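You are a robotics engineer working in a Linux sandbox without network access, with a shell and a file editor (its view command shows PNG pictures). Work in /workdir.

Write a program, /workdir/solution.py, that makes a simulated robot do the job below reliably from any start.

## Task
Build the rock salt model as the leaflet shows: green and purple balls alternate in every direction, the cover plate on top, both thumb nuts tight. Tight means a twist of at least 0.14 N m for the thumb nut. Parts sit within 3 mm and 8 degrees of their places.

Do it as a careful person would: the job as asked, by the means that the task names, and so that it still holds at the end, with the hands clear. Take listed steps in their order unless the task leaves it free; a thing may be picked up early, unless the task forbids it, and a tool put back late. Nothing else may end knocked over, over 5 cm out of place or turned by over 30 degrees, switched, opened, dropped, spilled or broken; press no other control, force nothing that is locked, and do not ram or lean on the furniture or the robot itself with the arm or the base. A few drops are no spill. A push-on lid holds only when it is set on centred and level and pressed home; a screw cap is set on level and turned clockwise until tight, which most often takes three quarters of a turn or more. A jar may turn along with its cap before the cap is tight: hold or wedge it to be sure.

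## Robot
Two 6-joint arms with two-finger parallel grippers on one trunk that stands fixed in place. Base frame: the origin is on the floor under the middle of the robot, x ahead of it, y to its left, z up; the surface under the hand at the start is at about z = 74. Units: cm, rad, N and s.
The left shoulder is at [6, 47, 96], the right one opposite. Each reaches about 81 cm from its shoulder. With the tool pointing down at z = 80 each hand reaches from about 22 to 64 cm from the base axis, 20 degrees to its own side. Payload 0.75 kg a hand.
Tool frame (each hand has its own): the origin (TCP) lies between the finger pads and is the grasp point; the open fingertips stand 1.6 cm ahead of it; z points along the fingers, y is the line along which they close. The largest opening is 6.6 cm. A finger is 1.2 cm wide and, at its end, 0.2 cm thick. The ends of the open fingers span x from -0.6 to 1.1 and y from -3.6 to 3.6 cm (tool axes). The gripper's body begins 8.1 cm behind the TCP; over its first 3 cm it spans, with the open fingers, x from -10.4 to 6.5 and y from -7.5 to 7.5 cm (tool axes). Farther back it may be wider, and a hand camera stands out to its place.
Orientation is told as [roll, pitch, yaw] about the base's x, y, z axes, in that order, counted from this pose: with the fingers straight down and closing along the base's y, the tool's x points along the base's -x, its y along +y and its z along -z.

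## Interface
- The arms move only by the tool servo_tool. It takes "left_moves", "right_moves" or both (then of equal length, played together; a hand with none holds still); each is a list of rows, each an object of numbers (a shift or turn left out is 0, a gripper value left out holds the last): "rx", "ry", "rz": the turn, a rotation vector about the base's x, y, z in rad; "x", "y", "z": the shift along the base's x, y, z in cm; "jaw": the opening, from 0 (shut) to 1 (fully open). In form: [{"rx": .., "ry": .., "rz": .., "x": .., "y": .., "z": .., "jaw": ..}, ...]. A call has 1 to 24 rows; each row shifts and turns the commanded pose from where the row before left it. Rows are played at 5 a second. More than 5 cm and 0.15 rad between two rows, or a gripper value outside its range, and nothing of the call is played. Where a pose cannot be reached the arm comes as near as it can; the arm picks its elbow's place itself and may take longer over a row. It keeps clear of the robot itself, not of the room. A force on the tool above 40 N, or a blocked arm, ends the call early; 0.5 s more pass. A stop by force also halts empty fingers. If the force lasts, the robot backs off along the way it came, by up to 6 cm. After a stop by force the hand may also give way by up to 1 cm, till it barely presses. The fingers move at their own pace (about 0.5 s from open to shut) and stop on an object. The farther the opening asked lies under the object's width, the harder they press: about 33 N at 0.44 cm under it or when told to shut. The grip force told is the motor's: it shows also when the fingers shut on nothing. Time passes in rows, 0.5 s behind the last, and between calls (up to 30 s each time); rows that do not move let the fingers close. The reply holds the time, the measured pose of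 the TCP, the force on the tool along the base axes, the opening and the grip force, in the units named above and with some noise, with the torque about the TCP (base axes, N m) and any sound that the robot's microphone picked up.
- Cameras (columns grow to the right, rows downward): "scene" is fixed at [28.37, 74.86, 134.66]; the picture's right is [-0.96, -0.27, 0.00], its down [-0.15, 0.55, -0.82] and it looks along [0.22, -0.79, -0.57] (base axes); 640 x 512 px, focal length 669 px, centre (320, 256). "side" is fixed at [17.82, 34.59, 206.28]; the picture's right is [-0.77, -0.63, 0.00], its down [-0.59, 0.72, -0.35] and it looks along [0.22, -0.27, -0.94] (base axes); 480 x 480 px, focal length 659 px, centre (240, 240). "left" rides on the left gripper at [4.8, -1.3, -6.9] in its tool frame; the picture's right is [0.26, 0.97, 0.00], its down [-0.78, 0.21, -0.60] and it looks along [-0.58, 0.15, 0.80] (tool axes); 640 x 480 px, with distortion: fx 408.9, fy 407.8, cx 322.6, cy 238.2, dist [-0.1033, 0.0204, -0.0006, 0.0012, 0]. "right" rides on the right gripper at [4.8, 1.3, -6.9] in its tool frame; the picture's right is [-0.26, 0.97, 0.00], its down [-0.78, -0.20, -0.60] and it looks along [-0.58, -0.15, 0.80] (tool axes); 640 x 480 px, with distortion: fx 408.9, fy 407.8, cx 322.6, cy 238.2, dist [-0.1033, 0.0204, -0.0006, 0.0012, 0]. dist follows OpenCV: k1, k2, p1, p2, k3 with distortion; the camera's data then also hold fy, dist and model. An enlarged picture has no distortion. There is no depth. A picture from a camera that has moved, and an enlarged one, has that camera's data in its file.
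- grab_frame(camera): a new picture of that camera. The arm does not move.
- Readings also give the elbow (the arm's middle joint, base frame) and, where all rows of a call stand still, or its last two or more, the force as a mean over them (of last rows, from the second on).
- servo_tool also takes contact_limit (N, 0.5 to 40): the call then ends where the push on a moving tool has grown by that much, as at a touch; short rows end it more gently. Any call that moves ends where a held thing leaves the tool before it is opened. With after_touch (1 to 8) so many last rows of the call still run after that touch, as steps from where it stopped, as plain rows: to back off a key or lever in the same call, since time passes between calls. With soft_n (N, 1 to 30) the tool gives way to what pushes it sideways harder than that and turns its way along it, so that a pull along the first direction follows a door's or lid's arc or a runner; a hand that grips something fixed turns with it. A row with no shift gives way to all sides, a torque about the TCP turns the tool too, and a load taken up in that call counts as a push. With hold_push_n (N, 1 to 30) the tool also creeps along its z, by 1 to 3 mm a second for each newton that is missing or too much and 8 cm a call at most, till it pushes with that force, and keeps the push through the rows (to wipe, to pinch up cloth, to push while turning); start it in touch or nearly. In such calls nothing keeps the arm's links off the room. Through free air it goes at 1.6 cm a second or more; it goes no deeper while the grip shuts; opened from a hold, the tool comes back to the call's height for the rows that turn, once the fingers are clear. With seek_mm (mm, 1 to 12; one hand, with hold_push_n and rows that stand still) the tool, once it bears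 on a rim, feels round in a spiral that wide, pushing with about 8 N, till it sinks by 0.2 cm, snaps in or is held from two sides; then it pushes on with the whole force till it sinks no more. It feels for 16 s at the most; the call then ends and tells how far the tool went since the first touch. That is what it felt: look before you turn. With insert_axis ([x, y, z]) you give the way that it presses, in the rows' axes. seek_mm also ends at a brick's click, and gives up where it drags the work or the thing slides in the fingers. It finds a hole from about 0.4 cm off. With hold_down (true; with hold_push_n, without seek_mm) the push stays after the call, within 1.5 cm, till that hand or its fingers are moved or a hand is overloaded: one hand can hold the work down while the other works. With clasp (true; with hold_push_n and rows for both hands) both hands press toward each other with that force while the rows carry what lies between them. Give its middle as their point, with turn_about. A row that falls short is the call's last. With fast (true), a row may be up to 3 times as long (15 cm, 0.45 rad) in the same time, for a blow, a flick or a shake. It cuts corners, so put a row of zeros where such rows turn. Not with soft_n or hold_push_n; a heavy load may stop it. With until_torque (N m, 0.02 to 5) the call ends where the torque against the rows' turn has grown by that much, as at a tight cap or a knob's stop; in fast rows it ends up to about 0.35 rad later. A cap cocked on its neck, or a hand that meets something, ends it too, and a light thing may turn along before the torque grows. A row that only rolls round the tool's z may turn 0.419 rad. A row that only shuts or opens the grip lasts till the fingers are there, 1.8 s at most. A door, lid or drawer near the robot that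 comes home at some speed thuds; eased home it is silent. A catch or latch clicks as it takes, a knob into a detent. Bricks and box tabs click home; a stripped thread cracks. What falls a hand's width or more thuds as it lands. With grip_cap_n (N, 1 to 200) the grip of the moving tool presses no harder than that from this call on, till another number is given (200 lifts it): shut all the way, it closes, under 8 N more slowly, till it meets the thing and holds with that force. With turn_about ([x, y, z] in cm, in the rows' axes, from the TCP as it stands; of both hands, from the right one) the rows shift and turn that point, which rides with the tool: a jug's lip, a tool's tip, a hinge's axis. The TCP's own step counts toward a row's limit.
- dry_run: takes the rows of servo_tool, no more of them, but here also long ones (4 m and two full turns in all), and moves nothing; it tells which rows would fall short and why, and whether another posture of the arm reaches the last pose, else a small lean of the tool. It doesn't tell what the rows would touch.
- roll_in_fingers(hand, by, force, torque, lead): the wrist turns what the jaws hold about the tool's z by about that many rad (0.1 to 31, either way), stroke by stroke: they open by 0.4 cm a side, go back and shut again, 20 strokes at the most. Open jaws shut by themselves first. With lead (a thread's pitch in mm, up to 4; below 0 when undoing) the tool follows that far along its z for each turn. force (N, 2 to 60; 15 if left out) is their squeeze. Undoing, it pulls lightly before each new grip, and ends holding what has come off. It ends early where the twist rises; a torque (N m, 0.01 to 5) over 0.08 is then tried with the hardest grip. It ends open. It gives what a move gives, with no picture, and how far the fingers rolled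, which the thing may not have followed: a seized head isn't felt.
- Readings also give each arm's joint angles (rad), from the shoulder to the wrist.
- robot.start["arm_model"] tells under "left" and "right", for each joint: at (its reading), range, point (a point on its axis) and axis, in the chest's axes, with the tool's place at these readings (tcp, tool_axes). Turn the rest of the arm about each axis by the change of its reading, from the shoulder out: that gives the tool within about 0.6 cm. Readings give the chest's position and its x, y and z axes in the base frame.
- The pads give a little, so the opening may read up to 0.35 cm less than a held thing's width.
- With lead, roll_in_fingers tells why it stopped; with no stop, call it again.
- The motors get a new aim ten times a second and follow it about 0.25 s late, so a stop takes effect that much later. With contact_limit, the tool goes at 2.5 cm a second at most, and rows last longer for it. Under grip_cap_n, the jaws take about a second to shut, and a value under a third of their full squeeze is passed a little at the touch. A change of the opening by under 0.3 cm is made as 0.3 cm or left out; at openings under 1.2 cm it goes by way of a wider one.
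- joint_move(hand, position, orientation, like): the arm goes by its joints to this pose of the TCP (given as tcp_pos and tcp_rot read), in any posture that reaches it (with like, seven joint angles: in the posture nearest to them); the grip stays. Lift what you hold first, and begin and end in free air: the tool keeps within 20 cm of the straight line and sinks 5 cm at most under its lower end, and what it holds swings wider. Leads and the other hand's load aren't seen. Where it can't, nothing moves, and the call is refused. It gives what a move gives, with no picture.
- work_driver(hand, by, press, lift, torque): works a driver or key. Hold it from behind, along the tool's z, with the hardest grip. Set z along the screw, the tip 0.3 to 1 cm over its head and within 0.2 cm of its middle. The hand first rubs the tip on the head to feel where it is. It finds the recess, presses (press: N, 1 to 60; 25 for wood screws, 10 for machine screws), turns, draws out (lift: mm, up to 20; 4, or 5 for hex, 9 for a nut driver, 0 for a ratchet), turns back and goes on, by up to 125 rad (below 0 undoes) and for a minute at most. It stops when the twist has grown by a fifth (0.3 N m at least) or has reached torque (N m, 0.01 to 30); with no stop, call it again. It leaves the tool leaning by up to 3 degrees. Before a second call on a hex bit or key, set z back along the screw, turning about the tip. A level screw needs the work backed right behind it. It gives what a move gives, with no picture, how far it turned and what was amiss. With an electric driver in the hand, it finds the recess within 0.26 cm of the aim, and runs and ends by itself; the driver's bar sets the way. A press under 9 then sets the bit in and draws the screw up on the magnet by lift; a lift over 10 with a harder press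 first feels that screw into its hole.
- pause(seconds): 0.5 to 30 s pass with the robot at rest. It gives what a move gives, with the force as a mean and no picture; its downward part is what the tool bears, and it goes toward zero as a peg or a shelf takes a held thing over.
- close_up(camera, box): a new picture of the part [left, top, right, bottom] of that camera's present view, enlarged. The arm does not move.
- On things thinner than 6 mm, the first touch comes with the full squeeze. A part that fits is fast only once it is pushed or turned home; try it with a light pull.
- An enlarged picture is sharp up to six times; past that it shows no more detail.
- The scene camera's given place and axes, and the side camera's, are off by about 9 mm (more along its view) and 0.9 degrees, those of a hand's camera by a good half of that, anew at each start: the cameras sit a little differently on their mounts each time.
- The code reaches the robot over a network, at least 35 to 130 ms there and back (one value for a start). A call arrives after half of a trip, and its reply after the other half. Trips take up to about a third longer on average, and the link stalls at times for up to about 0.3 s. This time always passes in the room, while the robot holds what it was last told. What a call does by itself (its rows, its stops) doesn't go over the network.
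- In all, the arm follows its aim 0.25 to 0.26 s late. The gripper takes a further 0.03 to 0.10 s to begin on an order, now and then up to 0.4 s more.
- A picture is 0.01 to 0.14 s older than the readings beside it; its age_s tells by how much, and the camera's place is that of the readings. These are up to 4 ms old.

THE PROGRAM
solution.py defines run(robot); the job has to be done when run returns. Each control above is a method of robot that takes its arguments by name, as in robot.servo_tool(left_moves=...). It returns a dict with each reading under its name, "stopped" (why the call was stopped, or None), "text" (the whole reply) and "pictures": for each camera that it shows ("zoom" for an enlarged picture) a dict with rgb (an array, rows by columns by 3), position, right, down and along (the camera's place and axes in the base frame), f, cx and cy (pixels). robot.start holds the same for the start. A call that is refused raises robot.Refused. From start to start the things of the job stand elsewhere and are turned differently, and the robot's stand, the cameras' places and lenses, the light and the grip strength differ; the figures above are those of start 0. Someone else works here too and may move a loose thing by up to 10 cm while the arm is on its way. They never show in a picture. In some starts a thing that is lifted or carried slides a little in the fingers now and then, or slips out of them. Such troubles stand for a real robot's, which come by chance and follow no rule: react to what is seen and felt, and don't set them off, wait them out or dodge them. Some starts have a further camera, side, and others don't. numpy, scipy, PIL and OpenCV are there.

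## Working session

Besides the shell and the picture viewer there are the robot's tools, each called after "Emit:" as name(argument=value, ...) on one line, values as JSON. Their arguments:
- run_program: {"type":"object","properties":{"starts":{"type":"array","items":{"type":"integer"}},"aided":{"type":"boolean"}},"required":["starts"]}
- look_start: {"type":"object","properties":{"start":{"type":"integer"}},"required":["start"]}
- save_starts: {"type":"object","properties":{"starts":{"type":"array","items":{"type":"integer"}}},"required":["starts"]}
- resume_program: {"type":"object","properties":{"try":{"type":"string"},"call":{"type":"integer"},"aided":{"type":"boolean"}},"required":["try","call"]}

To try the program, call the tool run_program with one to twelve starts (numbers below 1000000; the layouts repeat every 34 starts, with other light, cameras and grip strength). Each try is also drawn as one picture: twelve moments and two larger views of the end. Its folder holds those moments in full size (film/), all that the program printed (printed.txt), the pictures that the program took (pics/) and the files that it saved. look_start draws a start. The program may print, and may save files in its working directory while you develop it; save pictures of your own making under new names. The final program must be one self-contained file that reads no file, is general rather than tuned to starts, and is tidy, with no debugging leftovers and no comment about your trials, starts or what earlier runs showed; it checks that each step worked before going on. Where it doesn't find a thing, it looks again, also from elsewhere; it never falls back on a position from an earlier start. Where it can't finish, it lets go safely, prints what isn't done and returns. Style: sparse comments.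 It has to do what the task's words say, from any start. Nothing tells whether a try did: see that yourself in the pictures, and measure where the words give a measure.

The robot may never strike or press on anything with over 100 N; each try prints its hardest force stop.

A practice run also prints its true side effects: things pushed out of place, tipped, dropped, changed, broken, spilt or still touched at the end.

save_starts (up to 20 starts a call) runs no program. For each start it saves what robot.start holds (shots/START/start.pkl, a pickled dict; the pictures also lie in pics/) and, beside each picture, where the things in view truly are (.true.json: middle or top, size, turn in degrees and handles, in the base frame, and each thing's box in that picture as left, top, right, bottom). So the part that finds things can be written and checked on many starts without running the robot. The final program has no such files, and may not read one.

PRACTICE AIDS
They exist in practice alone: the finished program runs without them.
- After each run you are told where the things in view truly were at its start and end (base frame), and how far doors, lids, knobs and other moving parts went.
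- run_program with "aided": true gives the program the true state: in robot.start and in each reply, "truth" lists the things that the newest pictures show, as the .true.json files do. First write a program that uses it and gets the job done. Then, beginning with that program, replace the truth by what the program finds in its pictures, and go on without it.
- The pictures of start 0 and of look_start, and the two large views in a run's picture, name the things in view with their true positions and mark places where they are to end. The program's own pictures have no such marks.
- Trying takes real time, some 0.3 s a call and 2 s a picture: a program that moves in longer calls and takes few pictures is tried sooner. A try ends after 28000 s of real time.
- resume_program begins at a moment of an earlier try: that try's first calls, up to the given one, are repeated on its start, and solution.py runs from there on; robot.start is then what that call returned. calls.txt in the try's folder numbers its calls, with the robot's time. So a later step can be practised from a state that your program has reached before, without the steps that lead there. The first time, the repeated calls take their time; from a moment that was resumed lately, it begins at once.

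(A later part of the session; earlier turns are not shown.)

```bash
cd /workdir; sed -n 341,670p src/50_job.py
```

```text
            self.sink(2.4)
            self.release()

    def put_back(self):
        if self.load and self.holding():
            self.set_down(*self.origin)
        if self.load:
            self.jaws(self.load.width + 1.5)
        self.load = None

    def roll_over(self, thing):
        """Brings a ball or a nut that has tumbled nearer to upright, on the free table by the robot.

        Between taking it and setting it down the hand changes its lean, and the part rolls with it.
        """
        inward, outward = -self.sign * DEG, self.bearing(self.stand.p)
        spot = np.r_[(self.shoulder + 45 * heading(outward + 13 * inward))[:2], self.table + thing.width / 2 + .1]
        easiest = heading(outward + 83 * inward)

        def options(place, tilts):
            turns = [attitude(self.bearing(place) + swing * inward, tilt * DEG)
                     for swing, tilt in itertools.product(range(-100, 101, 10), tilts)]
            return [(self.reluctance(place, R), R) for R in turns]

        def cost(take, put):
            axis = take[1].T @ thing.R[:, 2]
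            askew, after = np.arcsin(min(abs(axis[1]), norm(axis[::2]))), put[1] @ axis
            if isinstance(thing, Ball):
                return take[0] + put[0] + 3 * norm(np.cross(after, UP))
            left_to_do = 2 * (1 - after[2]) if after[2] > .85 else 3 - 2 * abs(after @ easiest) + max(-after[2], 0)
            return take[0] + put[0] + 8 * askew ** 2 + left_to_do

        takes = options(thing.handle(), (-25, 25, 45) if norm(thing.p - spot) < 6 else (25, 35, 45))
        puts = options(spot, (-25, -10, 5, 25, 45))
        (_, take), (_, put) = min(itertools.product(takes, puts), key=lambda pair: cost(*pair))
        if self.pick(thing, take):
            self.origin = spot - put @ (self.grip[0] - self.grip[1][:, 2] * thing.MIDDLE), put
        self.put_back()

    def confirm(self, corner):
        """Whether the last ball on this rod shows at its seat."""
        stack = self.progress.stacks[corner]
        seat = self.stand.rod(corner, Stand.FIRST_LEVEL + (len(stack) - 1) * Stand.LEVEL)
        for swing in (0, 30, -30):
            view = self.observe(self.stand.p + UP * 5, 24, 22, swing)
            if not self.sight_stand(view):
                self.find_stand()
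                continue
            eye, radius = (view.p - self.stand.p) @ self.stand.R, Ball.RADIUS[stack[-1]]
            toward = unit(eye - seat)
            points = seat + radius * np.concatenate([np.cos(a) * toward + np.sin(a) * around(toward, 16)
                                                     for a in (.3, .6, .9)])
            points = points[visible(eye, points, [ball for ball in self.stand.balls() if norm(ball[0] - seat) > .1])]
            local = view.local(self.stand.world(points))
            pixels = view.pixels(local[self.unhidden(view, local)])
            mask = colour_mask(view, stack[-1]).astype(np.float32)
            if len(pixels) > 10 and view.sample(pixels, mask).mean() > .6:
                return True
        return False

    def add(self, thing, corner):
        take, fit = self.plan(thing, corner)
        if isinstance(thing, Plate):
            # The plate will hide the stand, so the stand is sighted first, from the same posture.
            for _ in range(2):
                self.travel(self.stand.world(self.stand.tip(corner)) + UP * 1.8 - fit @ self.TIP, fit)
                if self.sight_stand(self.look()):
                    break
                self.find_stand()
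        done = self.pick(thing, take) and self.thread(corner, fit)
        self.put_back()
        return done

    def add_ball(self, colour, corner):
        """Returns whether this hand found a ball and set it on the rod."""
        for _ in range(10):
            ball = self.find_ball(colour)
            if not ball:
                break
            if not ball.upright():
                self.roll_over(ball)
            elif self.add(ball, corner):
                self.progress.stacks[corner].append(colour)
                if self.confirm(corner):
                    self.park()
                    return True
                self.progress.stacks[corner].pop()
            self.disturbed = True
        self.park()
        return False

    def add_plate(self):
        for _ in range(4):
            plate = self.find_plate()
            if plate and self.add(plate, (0, 0)):
                self.progress.covered = True
                if any(self.sight_stand(self.observe(self.stand.p + UP * Stand.PLATE_TOP, 35, 13, swing))
                       for swing in (0, 25)):
                    return
                self.progress.covered = False
        raise Failed("the cover plate isn't on the stand")

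    def add_nut(self, corner):
        """Returns whether this hand found a nut and set it on the rod."""
        for attempt in range(10):
            nut = self.find_nut(np.roll([0, 35, -25], -attempt))
            if not nut:
                break
            if not nut.upright():
                self.roll_over(nut)
            elif self.add(nut, corner):
                self.progress.nuts[corner] = Stand.THREAD_TIP - Stand.PLATE_TOP + Nut.under - Nut.FREE
                return True
        self.park()
        return False

    def nut(self, corner):
        return Nut(self.stand.world(self.stand.rod(corner, Stand.PLATE_TOP + self.progress.nuts[corner])))

    def sweep(self, corner):
        """The azimuths from which this hand can hold a nut, clear of the other one."""
        grip = self.nut(corner).p - UP * Nut.TURN_DEPTH
        others = [unit(self.nut(other).p - grip) for other in self.progress.nuts if other != corner]
        return [a for a in self.bearing(grip) + np.arange(-45, 46, 3) * DEG
                if self.stretch(grip - attitude(a, self.TURN_TILT) @ self.TIP, attitude(a, self.TURN_TILT)) < 57.3
                and all(heading(a) @ other > -.5 for other in others)]

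    def arc(self, grips, azimuths, rows):
        """Joint readings that swing the leaning hand round its fingertips, from one place and azimuth to another."""
        turns = [(t, attitude(azimuths[0] + t * (azimuths[1] - azimuths[0]), self.TURN_TILT)) for t in eased(rows)]
        return [self.posture(grips[0] + t * (grips[1] - grips[0]) - R @ self.TIP, R) for t, R in turns]

    def fingertips(self):
        p, R = self.pose()
        return p + R @ self.TIP

    def twist(self):
        return self.torque[2] - np.cross(self.fingertips() - self.pose()[0], self.force)[2] / 100

    def sight_nut(self, view, corner):
        """Measures a nut's height over the plate. Returns where to hold it, or None if it isn't where it was."""
        if self.sight_stand(view):
            nut = self.nut(corner)
            if self.sight(view, nut, .4, [.06, .1, 1e-4, 1e-4], axes=np.eye(3)[:, [2, 0, 1]]):
                self.progress.nuts[corner] = nut.p[2] - self.stand.p[2] - Stand.PLATE_TOP
                return nut.p - UP * Nut.TURN_DEPTH

    def straddle(self, corner):
        """Sets the open fingers round a nut, at the start of the sweep. Returns whether the nut is there."""
        for swing in (20, 0, -20):
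            grip = self.sight_nut(self.observe(self.nut(corner).p - UP, 42, 12, swing, height=16.5), corner)
            if grip is not None:
                R = attitude(max(self.sweep(corner)), self.TURN_TILT)
                self.travel(grip + UP * 3 - R @ self.TIP, R, Nut.width + 2, 16.5)
                self.move(grip + UP * 2 - R @ self.TIP, R, 1.)
                self.line_up(self.TIP, grip + UP * 2, R, .15)
                self.sink(1.7)
                return True
            self.find_stand()
        return False

    def strokes(self, corner):
        """Turns a nut clockwise by swinging the leaning hand round its axis. Yields the twist of each stroke.

        The swing is rehearsed with open fingers till it runs true, lest it lift the nut or drag the stand.
        Ends when the hand has to be set on anew.
        """
        sweep = self.sweep(corner)
        knots = np.linspace(max(sweep), min(sweep), 5)
        wind_up, at = knots[0] + 7 * DEG, knots[0]
        self.learn(1)
        grips = np.tile(self.fingertips(), (5, 1))
        last, lean, true, misses = grips[0].copy(), None, False, 0
        while misses < 8:
            back = self.arc([last, grips[0]], [at, wind_up], 16) + self.arc(grips[[0, 0]], [wind_up, knots[0]], 5)
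            places = [None if self.follow(back, learn=0) else self.sight_nut(self.look(), corner)]
            if places[0] is None:
                return
            tips, twists = [self.fingertips()], []
            miss = tips[0] - places[0]
            live = true and norm(miss) < .3
            if live:
                self.jaws(0, self.FULL_FORCE if self.seated(corner) else self.SPIN_FORCE)
                if abs(self.gap + .1 - Nut.width) > .25:
                    return
            course = grips - np.outer(np.arange(5), UP) * .04 * live
            for i in range(4):
                if self.follow(self.arc(course[i:i + 2], knots[i:i + 2], 6), learn=0):
                    return
                tips.append(self.fingertips())
                twists.append(self.twist())
                if lean is None:
                    places.append(self.sight_nut(self.look(), corner))
            last, at = course[-1], knots[-1]
            if lean is None:
                if any(place is None for place in places):
                    return
                lean = np.array(places) - places[0]
            errors = np.array(tips) - tips[0] - lean
            if live:
                self.jaws(Nut.width + 2)
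                misses = 0
                yield np.array(twists)
            else:
                true, misses = norm(errors).max() < .25, misses + 1
                grips -= (.4 if true else .8) * errors
            grips -= (.35 if true else .8) * miss

    def seated(self, corner):
        return self.progress.nuts[corner] < Nut.under + .1

    def nip_up(self, corner):
        """Gives a seated nut a last short turn, eased by the fingertips holding the plate down beside it.

        That leaves it tighter than the pads' friction alone can. Returns whether it was done.
        """
        middle = min(self.sweep(corner)[4:-4], key=lambda a: abs(wrap(a - self.stand.pose[3] + np.pi / 4, np.pi / 2)))
        wind_up, start, end = middle + np.array([19, 12, -12]) * DEG
        self.learn(1)
        last, grip, at = self.fingertips(), self.fingertips(), azimuth_of(self.pose()[1][:, 2])
        for _ in range(5):
            self.follow(self.arc([last, grip], [at, wind_up], 14) + self.arc([grip] * 2, [wind_up, start], 5), learn=0)
            place = self.sight_nut(self.look(), corner)
            if place is None:
                return False
            miss = self.fingertips() - place
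            if norm(miss) < .2:
                break
            last, grip, at = grip, grip - .7 * miss, start
        else:
            return False
        self.jaws(Nut.width + .4)
        self.follow(self.arc([grip, grip - UP], [start] * 2, 6), learn=0)
        done = abs(self.fingertips()[2] - self.stand.p[2] - Stand.PLATE_TOP) < .25
        if done:
            self.jaws(0, self.FULL_FORCE)
            done = not self.follow(self.arc([grip - UP] * 2, [start, end], 8), learn=0)
            self.jaws(Nut.width + .5)
        self.move(self.pose()[0] + UP * 1.5, pace=.5)
        return done

    def tighten(self, corner):
        """Runs a nut down with a light grip and tightens it with the full one. Returns False if it comes off.

        The fingers slip before the thread can strip. The twist is told against that of the free-running strokes.
        """
        free, tight, count = [], 0, 0
        for _ in range(5):
            if not self.straddle(corner):
                return False
            for twists in self.strokes(corner) if tight < 3 else ():
                count += 1
                if self.seated(corner) and len(free) > 2:
                    tight += np.mean(twists - np.median(free, 0)) > self.TIGHT
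                else:
                    free.append(twists)
                if tight == 3 or count > 45:
                    break
            done = tight == 3 and any([self.nip_up(corner), self.nip_up(corner)])
            self.jaws(Nut.width + 2)
            self.move(self.pose()[0] + UP * 4, pace=2.)
            if done:
                return True
            if count > 45 and tight < 3:
                break
        raise Failed("a thumb nut isn't tight")


def prepare(hands):
    for hand in hands:
        hand.stand = hands[0].stand
        if not any(hand.survey() for _ in range(3)):
            raise Failed(f"the {hand.side} hand can't make sense of its pictures")
        hand.park()


def fasten(hands, corner):
    left, right = hands
    progress = right.progress
    for _ in range(3):
        fetcher = next((hand for hand in (right, left, right) if hand.add_nut(corner)), None)
        if not fetcher:
            raise Failed("no thumb nut can be found within reach and set on its rod")
        turner = max(hands, key=lambda hand: len(hand.sweep(corner)) + 2 * (hand is right))
        if turner is not fetcher:
            fetcher.park()
        tight = turner.tighten(corner)
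        turner.park()
        if tight:
            progress.tight.append(corner)
            return
        del progress.nuts[corner]
    raise Failed("a thumb nut doesn't stay on its rod")


def build(hands, progress):
    left, right = hands
    for step, (corners, colour) in enumerate(Stand.STEPS):
        for hand, corner in zip(hands, sorted(corners, key=lambda c: -left.stand.world(left.stand.rod(c))[1])):
            if len(progress.stacks[corner]) <= step // 2:
                other = right if hand is left else left
                if not (hand.add_ball(colour, corner) or other.add_ball(colour, corner)):
                    raise Failed(f"no {colour} ball can be found within reach and set on its rod")
    if not progress.covered:
        right.add_plate()
    for corner in sorted(Stand.THREADED, key=lambda c: -norm(right.stand.world(right.stand.rod(c)) - right.shoulder)):
        if corner not in progress.tight:
            fasten(hands, corner)


def run(robot):
    progress = Progress()
    hands = [Worker(robot, side, progress) for side in ("left", "right")]
    try:
        prepare(hands)
        build(hands, progress)
        print("The rock salt model is built.")
    except (Failed, robot.Refused, np.linalg.LinAlgError) as trouble:
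        print(f"Not done: {progress.missing()}. Reason: {trouble}.")
        for hand in hands:
            with contextlib.suppress(robot.Refused):
                hand.put_back()
                hand.park()
```

```bash
cd /workdir; ./build.sh; cat dev/hook.py dev/full.py dev/ev.sh dev/show.sh; cat dev/e33.py dev/e31.py
```

```text
built 1619 lines


import pickle, time
np.set_printoptions(precision=2, suppress=True, linewidth=200, legacy='1.25')
LOG = open('log.txt', 'w')
SHOTS = []
def log(*a):
    print(*a, file=LOG, flush=True)
class Tap:
    def __init__(s, robot):
        s.robot = robot; s.start = robot.start; s.Refused = robot.Refused; s.n = getattr(Tap, "first", 0); s.truth = robot.start.get('truth'); s.time = 0
    def __getattr__(s, name):
        def call(**kw):
            r = getattr(s.robot, name)(**kw); s.n += 1
            if r.get('truth'): s.truth = r['truth']
            s.time = r.get('time_s', s.time); s.last = r
            if r.get('stopped'): log('  #%d STOP' % s.n, r['stopped'])
            if 'sound' in r.get('text', '').lower() or 'heard' in r.get('text', '').lower(): log('  #%d TEXT' % s.n, [l for l in r['text'].split('\n') if 'sound' in l.lower() or 'heard' in l.lower()])
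            return r
        return call
def things(robot, name):
    t = robot.truth; t = t['things'] if isinstance(t, dict) else t
    return [x for x in t or [] if name in x['name']]
_look = Hand.look
def look(self, *a, **k):
    v = _look(self, *a, **k); v.n = self.robot.n
    pic = list(self.robot.last['pictures'].values())[0]
    SHOTS.append(dict(n=v.n, side=self.side, q=v.q, gap=v.gap, cal=self.cal.copy(), table=self.table, tag=getattr(self, 'tag', ''), truth=self.robot.truth,
                      pic={k: x for k, x in pic.items() if k != 'rgb'}))
    return v
Hand.look = look
def dump(robot, **more):
    pickle.dump(dict(start={k: v for k, v in robot.start.items() if k != 'pictures'}, pics={c: {k: x for k, x in p.items() if k != 'rgb'} for c, p in robot.start['pictures'].items()}, shots=SHOTS, **more), open('shots.pkl', 'wb'))

def tt(robot, name, p):
    ts = things(robot, name)
    if not ts: return ''
    t = min(ts, key=lambda t: norm(t['centre'] - p))
    return 'T%s y%d t%d' % (t['centre'], t['yaw'], t['tilt'])
def spy(name, before=None, after=None):
    old = getattr(Worker, name)
    def new(self, *a, **k):
        if before: log('#%d' % self.robot.n, self.side[0], name, before(self, *a, **k))
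        tag = getattr(self, 'tag', ''); self.tag = name
        r = old(self, *a, **k)
        self.tag = tag
        if after:
            s = after(self, r, *a, **k)
            if s is not None: log('  #%d' % self.robot.n, self.side[0], name, s)
        return r
    setattr(Worker, name, new)
def azt(R): return '(%d,%d)' % (np.arctan2(R[1, 2], R[0, 2]) / DEG, np.arccos(-R[2, 2]) / DEG)
def kind(t): return type(t).__name__.lower()
spy('survey', after=lambda s, r: (r, len(s.balls), s.cal[:9] / DEG, '%.2f' % s.table, s.stand.pose[:4]))
spy('scan', lambda s, *a: '')
spy('find_stand', after=lambda s, r: s.stand.pose[:4])
spy('plan', after=lambda s, r, t, c: '%s %s %s %s %s' % (getattr(t, 'colour', kind(t)), c, t.p, azt(r[0]), azt(r[1])))
spy('locate', after=lambda s, r, v, t: '%s %s %s' % (r, t.p, tt(s.robot, kind(t), t.p)))
spy('pick', after=lambda s, r, t, R: '%s %s gap %.2f' % (r, azt(R), s.gap))
spy('sight_load', after=lambda s, r, v: '%s grip %s lean %s q %.2f gap %.2f at %s %s' % (r, s.grip[0], s.load.pose[4:] / DEG, getattr(s, 'share', 0), s.gap, (s.load.p - s.stand.p) @ s.stand.R, tt(s.robot, kind(s.load), s.load.p)))
spy('sight_stand', after=lambda s, r, v: None if s.tag == 'sight_nut' and r else '%s q %.2f %s' % (r, s.share, s.stand.pose[:4]))
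spy('thread', after=lambda s, r, *a: r)
spy('confirm', after=lambda s, r, *a: r)
spy('sight_nut', after=lambda s, r, v, c: None if r is not None else 'FAIL q %.2f' % s.share)
spy('tighten', lambda s, c: (c, len(s.sweep(c))), lambda s, r, c: (r, tt(s.robot, 'nut', s.nut(c).p)))
def relyaw(s, c):
    n, p = things(s.robot, 'nut'), things(s.robot, 'plate')
    return [int(x['yaw'] - p[0]['yaw']) for x in sorted(n, key=lambda t: norm(t['centre'] - s.nut(c).p))] if n and p else None
def nipped(s, r, c):
    s.look(); return (r, relyaw(s, c))
spy('nip_up', lambda s, c: relyaw(s, c), nipped)
_strokes = Worker.strokes
def strokes(s, c):
    for tw in _strokes(s, c):
        log('  #%d %s L h %.2f tw %s %s|%s' % (s.robot.n, s.side[0], s.progress.nuts[c], np.round(tw * 100).astype(int).tolist(), tt(s.robot, 'nut', s.nut(c).p), tt(s.robot, 'plate', s.nut(c).p)))
        yield tw
Worker.strokes = strokes
_fit = Hand.fit
def fit(s, *a, **k):
    r = _fit(s, *a, **k); s.share = r[0]; return r
Hand.fit = fit
def tl(n): return int(round(np.arccos(np.clip(n.R[2, 2], -1, 1)) / DEG))
spy('spot_nut', after=lambda s, r, v, p, f: '%s %s' % (r and (r.middle(), tl(r), int(np.arctan2(r.R[1, 2], r.R[0, 2]) / DEG)), tt(s.robot, 'nut', p)))
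spy('set_down', lambda s, p, R: (p, azt(R)))
spy('straddle', after=lambda s, r, c: r)
HANDS, STATES = [], {}
_init = Worker.__init__
def init(self, *a):
    _init(self, *a); HANDS.append(self)
Worker.__init__ = init
def checkpoint(name):
    old = getattr(Worker, name)
    def new(self, *a, **k):
        keep = lambda h: {k: v for k, v in h.__dict__.items() if k in ('cal', 'table', 'drag', 'goal', 'q', 'board', 'origin', 'gap', 'disturbed')}
        STATES[self.robot.n] = pickle.dumps(dict(name=name, side=self.side, args=a, progress=self.progress.__dict__, time=self.robot.time,
            hands={h.side: dict(keep(h), stand=h.stand.pose, balls=[(b.colour, b.p) for b in h.balls]) for h in HANDS}))
        log('#%d CHECK' % self.robot.n, self.side[0], name, a)
        return old(self, *a, **k)
    setattr(Worker, name, new)
for name in ('add_ball', 'add_plate', 'add_nut', 'tighten'): checkpoint(name)
_run = run
def run(robot):
    robot = Tap(robot)
    try: _run(robot)
    finally: dump(robot, states=STATES); log('END', robot.n, robot.time, len(SHOTS))
spy('spot_bore', after=lambda s, r, v, b: '%s %s lean %d to %d %s' % (r, b.p, tl(b), azimuth_of(b.R[:, 2]) / DEG, tt(s.robot, 'ball', b.p)))
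spy('roll_over', lambda s, t: kind(t))
#!/bin/bash
# unusual events of runs
for d in "$@"; do echo "== $d $(tail -1 $d/printed.txt)"; grep -E "STOP|False|FAIL|find_stand" $d/log.txt | grep -v "^  #[0-9]\{1,2\} . find_stand" | sed -e 's/T\[/[/g; s/, /,/g; s/  */ /g; s/the commanded pose is now the measured one//' | cut -c1-${W:-120} | head -${N:-6}; done
show () 
{ 
    awk -v a=$2 -v b=$3 '{match($0,/#[0-9]+/); n=substr($0,RSTART+1,RLENGTH-1)+0; if(n>=a&&n<=b)print}' runs/$1/log.txt | sed -e 's/T\[/[/g; s/, /,/g; s/  */ /g' | cut -c1-${4:-140}
}
show "$@"

# deliberate ball drops
_pick2 = Worker.pick
DROPPED = set()
def truth_balls(robot):
    robot.grab_frame(camera='scene')
    return [(t['name'][0], t['centre'], t['tilt']) for t in things(robot, 'ball') if t['tilt'] > 3 and t['centre'][2] < 77.5 or t['centre'][2] < 76.1]
def pick(s, thing, R):
    r = _pick2(s, thing, R)
    rng = np.random.default_rng(int(abs(s.cal[3]) * 1e7) % 1000)
    key = (s.side, getattr(thing, 'colour', None))
    if r and key not in DROPPED and key[1] == ('green', 'purple')[int(rng.integers(2))] and not globals().get('ST'):
        DROPPED.add(key)
        s.move(s.pose()[0] + np.r_[rng.uniform(-.7, .7, 2), rng.uniform(0, 5)], R)
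        s.jaws(6.6); s.robot.pause(seconds=3); s.move(s.pose()[0] + UP * 5, R)
        log('#%d DROP' % s.robot.n, key, truth_balls(s.robot))
        return False
    return r
Worker.pick = pick

Worker.mark = lambda s: None
checkpoint('mark')
def truth_nuts(robot):
    robot.grab_frame(camera='scene')
    return [(t['centre'], t['yaw'], t['tilt']) for t in things(robot, 'nut')]
Worker.tighten = lambda s, c: True
_fasten = fasten
def fasten(hands, corner):
    left, right = hands
    robot = right.robot
    if not right.progress.tight and not globals().get('ST'):
        rng = np.random.default_rng(int(right.cal[0] * 1e7) % 1000)
        first = right.find_nut([0, 35])
        right.progress.nuts[(1, 1)] = 0; right.nut = lambda c: first
        second = right.find_nut([0, 35])
        del right.nut; right.progress.nuts.clear()
        for i, nut in enumerate([n for n in (first, second) if n]):
            if not right.pick(nut, right.plan(nut, (1, 1))[0]): continue
            p = np.array([[rng.uniform(56, 60), rng.uniform(-14, -8), 0], [rng.uniform(32, 42), rng.uniform(-22, 6), 0]][i]) + UP * (74 + rng.uniform(4, 8))
            if i == 0: R = attitude(right.bearing(p), rng.uniform(25, 45) * DEG) @ rot(UP * rng.choice([-1, 1]) * rng.uniform(90, 130) * DEG); p[2] += 4
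            else: R = attitude(right.bearing(p) + rng.uniform(-60, 90) * DEG, rng.uniform(-28, -18) * DEG)
            right.travel(p, R)
            right.jaws(4); right.load = None
            robot.pause(seconds=3)
            right.park()
            log('DROP', right.pose()[0], truth_nuts(robot))
        right.mark()
    _fasten(hands, corner)
    log('DONE', truth_nuts(robot))
```

Emit:
run_program(starts=[426,427,428,429,430,431,432,433,434,435,436,437])

```text
start 426: the program ran to its end; ended at 1825 s after 1105 calls; force stops 0; side effects: none; picture: runs/054_start426/film.png
truly, at the start (base frame, cm): sodium ball middle [54.0, -23.4, 76.3], turned -111.0 degrees; sodium ball middle [46.0, -26.8, 76.3], turned -111.0 degrees; chloride ball middle [51.8, -29.0, 77.2], turned -111.0 degrees; chloride ball middle [56.1, -17.9, 77.2], turned -111.0 degrees; sodium ball middle [50.4, -15.6, 76.3], turned -111.0 degrees; sodium ball middle [60.9, 17.7, 76.3], turned -72.0 degrees; chloride ball middle [48.2, -21.2, 77.2], turned -111.0 degrees; chloride ball middle [59.0, 23.4, 77.2], turned -72.0 degrees; sodium ball middle [55.0, 15.8, 76.3], turned -72.0 degrees; sodium ball middle [53.1, 21.5, 76.3], turned -72.0 degrees; chloride ball middle [57.2, 29.1, 77.2], turned -72.0 degrees; chloride ball middle [51.3, 27.2, 77.2], turned -72.0 degrees; cover plate middle [66.7, -19.1, 76.0], turned -93.0 degrees; thumb nut middle [67.1, -12.7, 75.5], turned 87.0 degrees; thumb nut middle [66.3, -25.5, 75.5], turned 87.0 degrees; lattice stand middle [51.5, 1.0, 80.9], turned -90.0 degrees
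truly, at the end (base frame, cm): sodium ball middle [50.3, -0.2, 80.9], turned -96.0 degrees; sodium ball middle [53.6, 0.1, 77.8], turned -62.0 degrees; chloride ball middle [50.3, -0.3, 77.8], turned -49.0 degrees; chloride ball middle [50.3, -0.3, 83.9], turned -58.0 degrees; sodium ball middle [53.6, 0.0, 83.9], turned -63.0 degrees; sodium ball middle [50.0, 3.1, 83.9], turned -112.0 degrees; chloride ball middle [53.6, 0.0, 80.8], turned -63.0 degrees; chloride ball middle [53.4, 3.3, 83.9], turned -110.0 degrees; sodium ball middle [53.4, 3.3, 80.9], turned -110.0 degrees; sodium ball middle [50.1, 3.0, 77.8], turned -108.0 degrees; chloride ball middle [50.1, 3.1, 80.8], turned -111.0 degrees; chloride ball middle [53.4, 3.4, 77.8], turned -110.0 degrees; cover plate middle [51.8, 1.5, 86.3], turned 4.0 degrees; thumb nut middle [53.4, 3.4, 87.4], turned 53.0 degrees; thumb nut middle [50.3, -0.3, 87.4], turned 81.0 degrees; peg board middle [50.7, -22.5, 75.1], turned -111.0 degrees
The rock salt model is built.

start 427: the program ran to its end; ended at 1822 s after 1064 calls; force stops 0; side effects: none; picture: runs/054_start427/film.png
truly, at the start (base frame, cm): sodium ball middle [55.0, -23.4, 76.3], turned -88.0 degrees; sodium ball middle [49.0, -29.6, 76.3], turned -88.0 degrees; chloride ball middle [55.2, -29.4, 77.2], turned -88.0 degrees; chloride ball middle [54.7, -17.4, 77.2], turned -88.0 degrees; sodium ball middle [48.5, -17.7, 76.3], turned -88.0 degrees; sodium ball middle [61.3, 19.4, 76.3], turned -71.0 degrees; chloride ball middle [48.8, -23.6, 77.2], turned -88.0 degrees; chloride ball middle [59.3, 25.1, 77.2], turned -71.0 degrees; sodium ball middle [55.4, 17.4, 76.3], turned -71.0 degrees; sodium ball middle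 [53.5, 23.1, 76.3], turned -71.0 degrees; chloride ball middle [57.4, 30.8, 77.2], turned -71.0 degrees; chloride ball middle [51.5, 28.7, 77.2], turned -71.0 degrees; cover plate middle [65.4, -15.1, 76.0], turned -95.0 degrees; thumb nut middle [66.1, -8.7, 75.5], turned 85.0 degrees; thumb nut middle [64.8, -21.5, 75.5], turned 85.0 degrees; wash bottle middle [47.5, -40.0, 78.2], turned -99.0 degrees
truly, at the end (base frame, cm): sodium ball middle [53.4, -0.2, 83.9], turned -35.0 degrees; sodium ball middle [53.4, -0.3, 77.8], turned -38.0 degrees; chloride ball middle [53.4, -0.2, 80.8], turned -35.0 degrees; chloride ball middle [50.1, -0.4, 83.9], turned -39.0 degrees; sodium ball middle [50.1, -0.4, 80.9], turned -39.0 degrees; sodium ball middle [50.0, 2.9, 83.9], turned -115.0 degrees; chloride ball middle [50.1, -0.4, 77.8], turned -38.0 degrees; chloride ball middle [53.3, 3.1, 83.9], turned -112.0 degrees; sodium ball middle [53.3, 3.0, 80.8], turned -125.0 degrees; sodium ball middle [50.0, 2.9, 77.8], turned -119.0 degrees; chloride ball middle [50.0, 2.9, 80.8], turned -114.0 degrees; chloride ball middle [53.3, 3.1, 77.8], turned -121.0 degrees; cover plate middle [51.7, 1.4, 86.3], turned 2.0 degrees; thumb nut middle [53.3, 3.1, 87.4], turned 41.0 degrees; thumb nut middle [50.1, -0.4, 87.4], turned 22.0 degrees; peg board middle [55.8, 24.3, 75.1], turned -72.0 degrees
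The rock salt model is built.

start 428: the program ran to its end; ended at 1773 s after 1012 calls; force stops 0; side effects: none; picture: runs/054_start428/film.png
truly, at the start (base frame, cm): sodium ball middle [48.6, -22.7, 76.3], turned -82.0 degrees; sodium ball middle [43.3, -29.6, 76.3], turned -82.0 degrees; chloride ball middle [49.4, -28.7, 77.2], turned -82.0 degrees; chloride ball middle [47.7, -16.8, 77.2], turned -82.0 degrees; sodium ball middle [41.6, -17.7, 76.3], turned -82.0 degrees; sodium ball middle [46.7, 14.0, 76.3], turned -86.0 degrees; chloride ball middle [42.4, -23.6, 77.2], turned -82.0 degrees; chloride ball middle [46.3, 20.0, 77.2], turned -86.0 degrees; sodium ball middle [40.5, 13.6, 76.3], turned -86.0 degrees; sodium ball middle [40.1, 19.6, 76.3], turned -86.0 degrees; chloride ball middle [46.0, 26.0, 77.2], turned -86.0 degrees; chloride ball middle [39.8, 25.6, 77.2], turned -86.0 degrees; cover plate middle [58.2, -17.2, 76.0], turned -91.0 degrees; thumb nut middle [58.3, -10.8, 75.5], turned 89.0 degrees; thumb nut middle [58.1, -23.6, 75.5], turned 89.0 degrees; lattice stand middle [51.5, 1.0, 80.9], turned -90.0 degrees
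truly, at the end (base frame, cm): sodium ball middle [53.5, -0.2, 83.9], turned -35.0 degrees; sodium ball middle [53.4, -0.3, 77.8], turned -28.0 degrees; chloride ball middle [53.5, -0.2, 80.8], turned -27.0 degrees; chloride ball middle [50.1, -0.4, 83.9], turned -36.0 degrees; sodium ball middle [50.1, -0.4, 80.9], turned -37.0 degrees; sodium ball middle [50.0, 2.9, 83.9], turned -131.0 degrees; chloride ball middle [50.2, -0.4, 77.8], turned -42.0 degrees; chloride ball middle [53.3, 3.0, 83.9], turned -130.0 degrees; sodium ball middle [53.3, 3.0, 80.9], turned -129.0 degrees; sodium ball middle [50.0, 2.9, 77.8], turned -130.0 degrees; chloride ball middle [50.0, 2.9, 80.8], turned -130.0 degrees; chloride ball middle [53.4, 3.0, 77.8], turned -128.0 degrees; cover plate middle [51.7, 1.3, 86.3], turned 2.0 degrees; thumb nut middle [53.3, 3.1, 87.4], turned 14.0 degrees; thumb nut middle [50.1, -0.4, 87.4], turned 49.0 degrees; peg board middle [45.2, -23.9, 75.1], turned -82.0 degrees
The rock salt model is built.

start 429: the program ran to its end; ended at 1796 s after 1069 calls; force stops 0; side effects: none; picture: runs/054_start429/film.png
truly, at the start (base frame, cm): sodium ball middle [51.3, -22.8, 76.3], turned -71.0 degrees; sodium ball middle [47.3, -30.5, 76.3], turned -71.0 degrees; chloride ball middle [53.2, -28.5, 77.2], turned -71.0 degrees; chloride ball middle [49.3, -17.1, 77.2], turned -71.0 degrees; sodium ball middle [43.4, -19.2, 76.3], turned -71.0 degrees; sodium ball middle [43.3, 16.1, 76.3], turned -102.0 degrees; chloride ball middle [45.4, -24.8, 77.2], turned -71.0 degrees; chloride ball middle [44.5, 22.0, 77.2], turned -102.0 degrees; sodium ball middle [37.2, 17.4, 76.3], turned -102.0 degrees; sodium ball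 middle [38.4, 23.3, 76.3], turned -102.0 degrees; chloride ball middle [45.7, 27.9, 77.2], turned -102.0 degrees; chloride ball middle [39.6, 29.1, 77.2], turned -102.0 degrees; cover plate middle [64.2, -15.2, 76.0], turned -99.0 degrees; thumb nut middle [65.1, -8.8, 75.5], turned 81.0 degrees; thumb nut middle [63.2, -21.5, 75.5], turned 81.0 degrees; wash bottle middle [47.5, -40.0, 78.2], turned -99.0 degrees
truly, at the end (base frame, cm): sodium ball middle [53.3, -0.7, 83.9], turned -21.0 degrees; sodium ball middle [53.2, -0.6, 77.8], turned -17.0 degrees; chloride ball middle [53.2, -0.6, 80.8], turned -18.0 degrees; chloride ball middle [49.8, -0.7, 83.9], turned -26.0 degrees; sodium ball middle [49.9, -0.6, 80.9], turned -26.0 degrees; sodium ball middle [49.9, 2.7, 83.9], turned -146.0 degrees; chloride ball middle [49.8, -0.6, 77.8], turned -26.0 degrees; chloride ball middle [53.2, 2.7, 83.9], turned -145.0 degrees; sodium ball middle [53.2, 2.7, 80.9], turned -145.0 degrees; sodium ball middle [49.9, 2.7, 77.8], turned -148.0 degrees; chloride ball middle [49.9, 2.7, 80.8], turned -148.0 degrees; chloride ball middle [53.2, 2.8, 77.8], turned -144.0 degrees; cover plate middle [51.5, 1.0, 86.3], turned 0.0 degrees; thumb nut middle [53.2, 2.7, 87.4], turned 26.0 degrees; thumb nut middle [49.9, -0.6, 87.4], turned 49.0 degrees; peg board middle [48.3, -24.1, 75.1], turned -70.0 degrees
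The rock salt model is built.

start 430: the program ran to its end; ended at 1694 s after 1013 calls; force stops 0; side effects: none; picture: runs/054_start430/film.png
truly, at the start (base frame, cm): sodium ball middle [48.6, -19.0, 76.3], turned -67.0 degrees; sodium ball middle [45.3, -27.0, 76.3], turned -67.0 degrees; chloride ball middle [51.0, -24.5, 77.2], turned -67.0 degrees; chloride ball middle [46.3, -13.5, 77.2], turned -67.0 degrees; sodium ball middle [40.6, -15.9, 76.3], turned -67.0 degrees; sodium ball middle [46.4, 16.9, 76.3], turned -115.0 degrees; chloride ball middle [42.9, -21.4, 77.2], turned -67.0 degrees; chloride ball middle [49.0, 22.3, 77.2], turned -115.0 degrees; sodium ball middle [40.8, 19.6, 76.3], turned -115.0 degrees; sodium ball middle [43.4, 25.0, 76.3], turned -115.0 degrees; chloride ball middle [51.5, 27.8, 77.2], turned -115.0 degrees; chloride ball middle [45.9, 30.4, 77.2], turned -115.0 degrees; cover plate middle [65.0, -22.9, 76.0], turned -85.0 degrees; thumb nut middle [64.4, -16.6, 75.5], turned 95.0 degrees; thumb nut middle [65.7, -29.3, 75.5], turned 95.0 degrees; peg board middle [45.8, -20.2, 75.1], turned -67.0 degrees
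truly, at the end (base frame, cm): sodium ball middle [53.8, 0.3, 83.9], turned -16.0 degrees; sodium ball middle [53.8, 0.3, 77.8], turned -18.0 degrees; chloride ball middle [53.8, 0.3, 80.8], turned -17.0 degrees; chloride ball middle [50.5, -0.1, 83.9], turned -15.0 degrees; sodium ball middle [50.5, -0.1, 80.9], turned -19.0 degrees; sodium ball middle [50.1, 3.3, 83.9], turned -154.0 degrees; chloride ball middle [50.4, -0.1, 77.8], turned -16.0 degrees; chloride ball middle [53.4, 3.7, 83.9], turned -151.0 degrees; sodium ball middle [53.5, 3.6, 80.9], turned -152.0 degrees; sodium ball middle [50.1, 3.2, 77.8], turned -153.0 degrees; chloride ball middle [50.1, 3.2, 80.8], turned -153.0 degrees; chloride ball middle [53.4, 3.6, 77.8], turned -161.0 degrees; cover plate middle [52.0, 1.8, 86.3], turned 6.0 degrees; thumb nut middle [50.5, -0.1, 87.4], turned 74.0 degrees; thumb nut middle [53.4, 3.6, 87.4], turned 119.0 degrees; peg board middle [45.5, -20.7, 75.1], turned -67.0 degrees
The rock salt model is built.

start 431: the program ran to its end; ended at 1700 s after 1032 calls; force stops 0; side effects: none; picture: runs/054_start431/film.png
truly, at the start (base frame, cm): sodium ball middle [56.5, -16.9, 76.3], turned -81.0 degrees; sodium ball middle [51.3, -23.8, 76.3], turned -81.0 degrees; chloride ball middle [57.4, -22.8, 77.2], turned -81.0 degrees; chloride ball middle [55.6, -11.0, 77.2], turned -81.0 degrees; sodium ball middle [49.5, -11.9, 76.3], turned -81.0 degrees; sodium ball middle [49.4, 12.5, 76.3], turned -85.0 degrees; chloride ball middle [50.4, -17.8, 77.2], turned -81.0 degrees; chloride ball middle [48.9, 18.5, 77.2], turned -85.0 degrees; sodium ball middle [43.2, 12.0, 76.3], turned -85.0 degrees; sodium ball middle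 [42.7, 17.9, 76.3], turned -85.0 degrees; chloride ball middle [48.4, 24.4, 77.2], turned -85.0 degrees; chloride ball middle [42.2, 23.9, 77.2], turned -85.0 degrees; cover plate middle [68.2, -23.1, 76.0], turned -100.0 degrees; thumb nut middle [69.3, -16.8, 75.5], turned 80.0 degrees; thumb nut middle [67.1, -29.4, 75.5], turned 80.0 degrees; peg board middle [45.8, 18.2, 75.1], turned -85.0 degrees
truly, at the end (base frame, cm): sodium ball middle [53.5, -0.2, 83.9], turned -32.0 degrees; sodium ball middle [53.5, -0.2, 77.8], turned -33.0 degrees; chloride ball middle [53.5, -0.2, 80.8], turned -31.0 degrees; chloride ball middle [50.1, -0.4, 83.9], turned -61.0 degrees; sodium ball middle [50.2, -0.3, 80.9], turned -30.0 degrees; sodium ball middle [50.0, 2.9, 83.9], turned -118.0 degrees; chloride ball middle [50.2, -0.4, 77.8], turned -31.0 degrees; chloride ball middle [53.3, 3.2, 83.9], turned -123.0 degrees; sodium ball middle [53.3, 3.2, 80.9], turned -121.0 degrees; sodium ball middle [50.0, 3.0, 77.8], turned -124.0 degrees; chloride ball middle [50.0, 2.9, 80.8], turned -126.0 degrees; chloride ball middle [53.3, 3.1, 77.8], turned -127.0 degrees; cover plate middle [51.7, 1.4, 86.3], turned 3.0 degrees; thumb nut middle [53.3, 3.2, 87.4], turned 53.0 degrees; thumb nut middle [50.2, -0.4, 87.4], turned 84.0 degrees; peg board middle [53.2, -17.7, 75.1], turned -80.0 degrees
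The rock salt model is built.

start 432: the program ran to its end; ended at 1795 s after 1099 calls; force stops 0; side effects: none; picture: runs/054_start432/film.png
truly, at the start (base frame, cm): sodium ball middle [47.8, -21.8, 76.3], turned -115.0 degrees; sodium ball middle [39.7, -24.7, 76.3], turned -115.0 degrees; chloride ball middle [45.3, -27.3, 77.2], turned -115.0 degrees; chloride ball middle [50.4, -16.4, 77.2], turned -115.0 degrees; sodium ball middle [44.7, -13.8, 76.3], turned -115.0 degrees; sodium ball middle [64.0, 17.1, 76.3], turned -63.0 degrees; chloride ball middle [42.2, -19.2, 77.2], turned -115.0 degrees; chloride ball middle [61.3, 22.4, 77.2], turned -63.0 degrees; sodium ball middle [58.5, 14.2, 76.3], turned -63.0 degrees; sodium ball middle [55.7, 19.6, 76.3], turned -63.0 degrees; chloride ball middle [58.5, 27.7, 77.2], turned -63.0 degrees; chloride ball middle [53.0, 24.9, 77.2], turned -63.0 degrees; cover plate middle [59.7, -20.4, 76.0], turned -90.0 degrees; thumb nut middle [59.7, -14.0, 75.5], turned 90.0 degrees; thumb nut middle [59.8, -26.8, 75.5], turned 90.0 degrees; peg board middle [45.0, -20.5, 75.1], turned -115.0 degrees
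truly, at the end (base frame, cm): sodium ball middle [50.3, -0.4, 80.9], turned -68.0 degrees; sodium ball middle [53.6, -0.3, 77.8], turned -67.0 degrees; chloride ball middle [50.2, -0.5, 77.8], turned -67.0 degrees; chloride ball middle [50.3, -0.5, 83.9], turned -68.0 degrees; sodium ball middle [53.6, -0.4, 83.9], turned -69.0 degrees; sodium ball middle [50.1, 2.8, 83.9], turned -109.0 degrees; chloride ball middle [53.5, -0.4, 80.8], turned -49.0 degrees; chloride ball middle [53.5, 3.0, 83.9], turned -105.0 degrees; sodium ball middle [53.4, 3.0, 80.9], turned -84.0 degrees; sodium ball middle [50.1, 2.8, 77.8], turned -107.0 degrees; chloride ball middle [50.1, 2.8, 80.9], turned -109.0 degrees; chloride ball middle [53.5, 3.0, 77.8], turned -104.0 degrees; cover plate middle [51.8, 1.3, 86.3], turned 2.0 degrees; thumb nut middle [53.5, 3.0, 87.4], turned 111.0 degrees; thumb nut middle [50.2, -0.5, 87.4], turned 83.0 degrees; peg board middle [57.6, 21.6, 75.1], turned -63.0 degrees
The rock salt model is built.

start 433: the program ran to its end; ended at 1753 s after 1047 calls; force stops 0; side effects: none; picture: runs/054_start433/film.png
truly, at the start (base frame, cm): sodium ball middle [48.9, -18.2, 76.3], turned -87.0 degrees; sodium ball middle [43.1, -24.5, 76.3], turned -87.0 degrees; chloride ball middle [49.3, -24.2, 77.2], turned -87.0 degrees; chloride ball middle [48.6, -12.2, 77.2], turned -87.0 degrees; sodium ball middle [42.4, -12.5, 76.3], turned -87.0 degrees; sodium ball middle [42.1, 14.8, 76.3], turned -125.0 degrees; chloride ball middle [42.7, -18.5, 77.2], turned -87.0 degrees; chloride ball middle [45.6, 19.7, 77.2], turned -125.0 degrees; sodium ball middle [37.0, 18.4, 76.3], turned -125.0 degrees; sodium ball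 middle [40.5, 23.3, 76.3], turned -125.0 degrees; chloride ball middle [49.0, 24.6, 77.2], turned -125.0 degrees; chloride ball middle [43.9, 28.2, 77.2], turned -125.0 degrees; cover plate middle [60.6, -20.1, 76.0], turned -77.0 degrees; thumb nut middle [59.2, -13.9, 75.5], turned 103.0 degrees; thumb nut middle [62.1, -26.3, 75.5], turned 103.0 degrees; peg board middle [45.8, -18.3, 75.1], turned -87.0 degrees
truly, at the end (base frame, cm): sodium ball middle [53.8, 0.1, 83.9], turned -36.0 degrees; sodium ball middle [53.8, 0.1, 77.8], turned -25.0 degrees; chloride ball middle [53.8, 0.1, 80.8], turned -34.0 degrees; chloride ball middle [50.4, -0.2, 83.9], turned -34.0 degrees; sodium ball middle [50.4, -0.2, 80.9], turned -29.0 degrees; sodium ball middle [50.1, 3.1, 83.9], turned -173.0 degrees; chloride ball middle [50.5, -0.2, 77.8], turned -34.0 degrees; chloride ball middle [50.1, 3.1, 80.8], turned -165.0 degrees; sodium ball middle [53.5, 3.5, 80.9], turned -165.0 degrees; sodium ball middle [50.1, 3.2, 77.8], turned -162.0 degrees; chloride ball middle [53.4, 3.5, 83.9], turned -163.0 degrees; chloride ball middle [53.5, 3.5, 77.8], turned -173.0 degrees; cover plate middle [51.9, 1.7, 86.3], turned 5.0 degrees; thumb nut middle [50.4, -0.2, 87.4], turned 64.0 degrees; thumb nut middle [53.5, 3.4, 87.4], turned 93.0 degrees; peg board middle [45.7, -18.7, 75.1], turned -86.0 degrees
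The rock salt model is built.

start 434: the program ran to its end; ended at 1711 s after 1027 calls; force stops 0; side effects: none; picture: runs/054_start434/film.png
truly, at the start (base frame, cm): sodium ball middle [53.5, -17.2, 76.3], turned -63.0 degrees; sodium ball middle [50.8, -25.4, 76.3], turned -63.0 degrees; chloride ball middle [56.3, -22.5, 77.2], turned -63.0 degrees; chloride ball middle [50.7, -11.9, 77.2], turned -63.0 degrees; sodium ball middle [45.2, -14.7, 76.3], turned -63.0 degrees; sodium ball middle [55.6, 17.0, 76.3], turned -120.0 degrees; chloride ball middle [48.0, -20.0, 77.2], turned -63.0 degrees; chloride ball middle [58.6, 22.2, 77.2], turned -120.0 degrees; sodium ball middle [50.2, 20.1, 76.3], turned -120.0 degrees; sodium ball middle [53.2, 25.3, 76.3], turned -120.0 degrees; chloride ball middle [61.6, 27.4, 77.2], turned -120.0 degrees; chloride ball middle [56.2, 30.5, 77.2], turned -120.0 degrees; cover plate middle [66.0, -19.0, 76.0], turned -90.0 degrees; thumb nut middle [66.0, -12.6, 75.5], turned 90.0 degrees; thumb nut middle [66.0, -25.4, 75.5], turned 90.0 degrees; wash bottle middle [47.5, -40.0, 78.2], turned -99.0 degrees
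truly, at the end (base frame, cm): sodium ball middle [53.6, -0.4, 83.9], turned -14.0 degrees; sodium ball middle [53.6, -0.4, 77.8], turned -12.0 degrees; chloride ball middle [53.6, -0.4, 80.8], turned -16.0 degrees; chloride ball middle [50.2, -0.5, 83.9], turned -25.0 degrees; sodium ball middle [50.3, -0.6, 80.9], turned -15.0 degrees; sodium ball middle [50.2, 2.8, 83.9], turned -163.0 degrees; chloride ball middle [50.2, -0.5, 77.8], turned -16.0 degrees; chloride ball middle [50.1, 2.8, 80.8], turned -161.0 degrees; sodium ball middle [50.2, 2.8, 77.8], turned -163.0 degrees; sodium ball middle [53.5, 2.9, 80.9], turned -161.0 degrees; chloride ball middle [53.4, 2.9, 83.9], turned -161.0 degrees; chloride ball middle [53.5, 2.9, 77.8], turned -160.0 degrees; cover plate middle [51.8, 1.2, 86.3], turned 2.0 degrees; thumb nut middle [53.5, 2.9, 87.4], turned 51.0 degrees; thumb nut middle [50.3, -0.6, 87.4], turned 70.0 degrees; peg board middle [50.4, -19.0, 75.1], turned -63.0 degrees
The rock salt model is built.

start 435: the program ran to its end; ended at 1761 s after 1055 calls; force stops 0; side effects: none; picture: runs/054_start435/film.png
truly, at the start (base frame, cm): sodium ball middle [46.0, -22.2, 76.3], turned -117.0 degrees; sodium ball middle [37.7, -24.6, 76.3], turned -117.0 degrees; chloride ball middle [43.2, -27.5, 77.2], turned -117.0 degrees; chloride ball middle [48.8, -16.8, 77.2], turned -117.0 degrees; sodium ball middle [43.3, -14.0, 76.3], turned -117.0 degrees; sodium ball middle [47.5, 16.7, 76.3], turned -85.0 degrees; chloride ball middle [40.5, -19.3, 77.2], turned -117.0 degrees; chloride ball middle [47.0, 22.7, 77.2], turned -85.0 degrees; sodium ball middle [41.3, 16.2, 76.3], turned -85.0 degrees; sodium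 ball middle [40.8, 22.2, 76.3], turned -85.0 degrees; chloride ball middle [46.5, 28.7, 77.2], turned -85.0 degrees; chloride ball middle [40.3, 28.1, 77.2], turned -85.0 degrees; cover plate middle [63.4, -19.3, 76.0], turned -97.0 degrees; thumb nut middle [64.1, -13.0, 75.5], turned 83.0 degrees; thumb nut middle [62.7, -25.7, 75.5], turned 83.0 degrees; peg board middle [43.3, -20.7, 75.1], turned -117.0 degrees
truly, at the end (base frame, cm): sodium ball middle [50.1, -0.7, 80.9], turned -64.0 degrees; sodium ball middle [53.4, -0.6, 77.8], turned -65.0 degrees; chloride ball middle [50.1, -0.7, 77.8], turned -60.0 degrees; chloride ball middle [50.2, -0.6, 83.9], turned -70.0 degrees; sodium ball middle [53.5, -0.6, 83.9], turned -73.0 degrees; sodium ball middle [50.2, 2.7, 83.9], turned -141.0 degrees; chloride ball middle [53.5, -0.6, 80.8], turned -72.0 degrees; chloride ball middle [53.4, 2.7, 83.9], turned -128.0 degrees; sodium ball middle [53.5, 2.7, 80.9], turned -127.0 degrees; sodium ball middle [50.1, 2.7, 77.8], turned -129.0 degrees; chloride ball middle [50.2, 2.7, 80.8], turned -140.0 degrees; chloride ball middle [53.4, 2.7, 77.8], turned -125.0 degrees; cover plate middle [51.8, 1.0, 86.3], turned 1.0 degrees; thumb nut middle [53.5, 2.7, 87.4], turned 47.0 degrees; thumb nut middle [50.1, -0.7, 87.4], turned 1.0 degrees; peg board middle [43.0, -21.1, 75.1], turned -118.0 degrees
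The rock salt model is built.

start 436: the program ran to its end; ended at 1776 s after 1055 calls; force stops 0; side effects: none; picture: runs/054_start436/film.png
truly, at the start (base frame, cm): sodium ball middle [54.4, -24.8, 76.3], turned -103.0 degrees; sodium ball middle [47.0, -29.2, 76.3], turned -103.0 degrees; chloride ball middle [53.1, -30.6, 77.2], turned -103.0 degrees; chloride ball middle [55.8, -18.9, 77.2], turned -103.0 degrees; sodium ball middle [49.7, -17.5, 76.3], turned -103.0 degrees; sodium ball middle [61.2, 16.4, 76.3], turned -97.0 degrees; chloride ball middle [48.4, -23.4, 77.2], turned -103.0 degrees; chloride ball middle [62.0, 22.3, 77.2], turned -97.0 degrees; sodium ball middle [55.1, 17.2, 76.3], turned -97.0 degrees; sodium ball middle [55.8, 23.1, 76.3], turned -97.0 degrees; chloride ball middle [62.7, 28.3, 77.2], turned -97.0 degrees; chloride ball middle [56.6, 29.1, 77.2], turned -97.0 degrees; cover plate middle [64.9, -20.3, 76.0], turned -94.0 degrees; thumb nut middle [65.3, -14.0, 75.5], turned 86.0 degrees; thumb nut middle [64.4, -26.7, 75.5], turned 86.0 degrees; lattice stand middle [51.5, 1.0, 80.9], turned -90.0 degrees
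truly, at the end (base frame, cm): sodium ball middle [53.3, -0.7, 83.9], turned -53.0 degrees; sodium ball middle [53.2, -0.7, 77.8], turned -42.0 degrees; chloride ball middle [53.3, -0.6, 80.8], turned -51.0 degrees; chloride ball middle [49.9, -0.7, 83.9], turned -55.0 degrees; sodium ball middle [49.9, -0.6, 80.9], turned -55.0 degrees; sodium ball middle [49.9, 2.6, 83.9], turned -161.0 degrees; chloride ball middle [49.9, -0.6, 77.8], turned -55.0 degrees; chloride ball middle [53.3, 2.7, 83.9], turned -140.0 degrees; sodium ball middle [53.2, 2.7, 80.9], turned -140.0 degrees; sodium ball middle [49.9, 2.6, 77.8], turned -142.0 degrees; chloride ball middle [49.9, 2.6, 80.8], turned -143.0 degrees; chloride ball middle [53.2, 2.6, 77.8], turned -140.0 degrees; cover plate middle [51.6, 1.0, 86.3], turned 0.0 degrees; thumb nut middle [49.9, -0.7, 87.4], turned -20.0 degrees; thumb nut middle [53.3, 2.7, 87.4], turned 78.0 degrees; peg board middle [51.0, -24.5, 75.1], turned -102.0 degrees
The rock salt model is built.

start 437: the program ran to its end; ended at 195 s after 132 calls; force stops 0; side effects: none; picture: runs/054_start437/film.png
truly, at the start (base frame, cm): sodium ball middle [45.0, -20.3, 76.3], turned -67.0 degrees; sodium ball middle [41.7, -28.3, 76.3], turned -67.0 degrees; chloride ball middle [47.4, -25.8, 77.2], turned -67.0 degrees; chloride ball middle [42.6, -14.8, 77.2], turned -67.0 degrees; sodium ball middle [36.9, -17.3, 76.3], turned -67.0 degrees; sodium ball middle [47.2, 19.0, 76.3], turned -64.0 degrees; chloride ball middle [39.3, -22.8, 77.2], turned -67.0 degrees; chloride ball middle [44.5, 24.3, 77.2], turned -64.0 degrees; sodium ball middle [41.6, 16.2, 76.3], turned -64.0 degrees; sodium ball middle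 [39.0, 21.6, 76.3], turned -64.0 degrees; chloride ball middle [41.9, 29.7, 77.2], turned -64.0 degrees; chloride ball middle [36.3, 27.0, 77.2], turned -64.0 degrees; cover plate middle [61.5, -24.5, 76.0], turned -109.0 degrees; thumb nut middle [63.6, -18.5, 75.5], turned 71.0 degrees; thumb nut middle [59.4, -30.6, 75.5], turned 71.0 degrees; wash bottle middle [47.5, -40.0, 78.2], turned -99.0 degrees
truly, at the end (base frame, cm): sodium ball middle [45.0, -20.3, 76.3], turned -67.0 degrees; sodium ball middle [41.7, -28.3, 76.3], turned -67.0 degrees; chloride ball middle [47.4, -25.8, 77.2], turned -67.0 degrees; chloride ball middle [42.6, -14.8, 77.2], turned -67.0 degrees; sodium ball middle [36.9, -17.3, 76.3], turned -67.0 degrees; sodium ball middle [47.2, 19.0, 76.3], turned -64.0 degrees; chloride ball middle [39.3, -22.8, 77.2], turned -67.0 degrees; chloride ball middle [44.5, 24.3, 77.2], turned -64.0 degrees; sodium ball middle [41.6, 16.2, 76.3], turned -64.0 degrees; sodium ball middle [39.0, 21.6, 76.3], turned -64.0 degrees; chloride ball middle [41.9, 29.7, 77.2], turned -64.0 degrees; chloride ball middle [36.3, 27.0, 77.2], turned -64.0 degrees; cover plate middle [61.5, -24.5, 76.0], turned -109.0 degrees; thumb nut middle [63.6, -18.5, 75.5], turned 71.0 degrees; thumb nut middle [59.4, -30.6, 75.5], turned 71.0 degrees; peg board middle [41.7, 23.0, 75.1], turned -64.0 degrees
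Not done: 12 balls not on their rods, 1 cover plate not on top, 2 thumb nuts not tight. Reason: the right hand can't make sense of its pictures.
```

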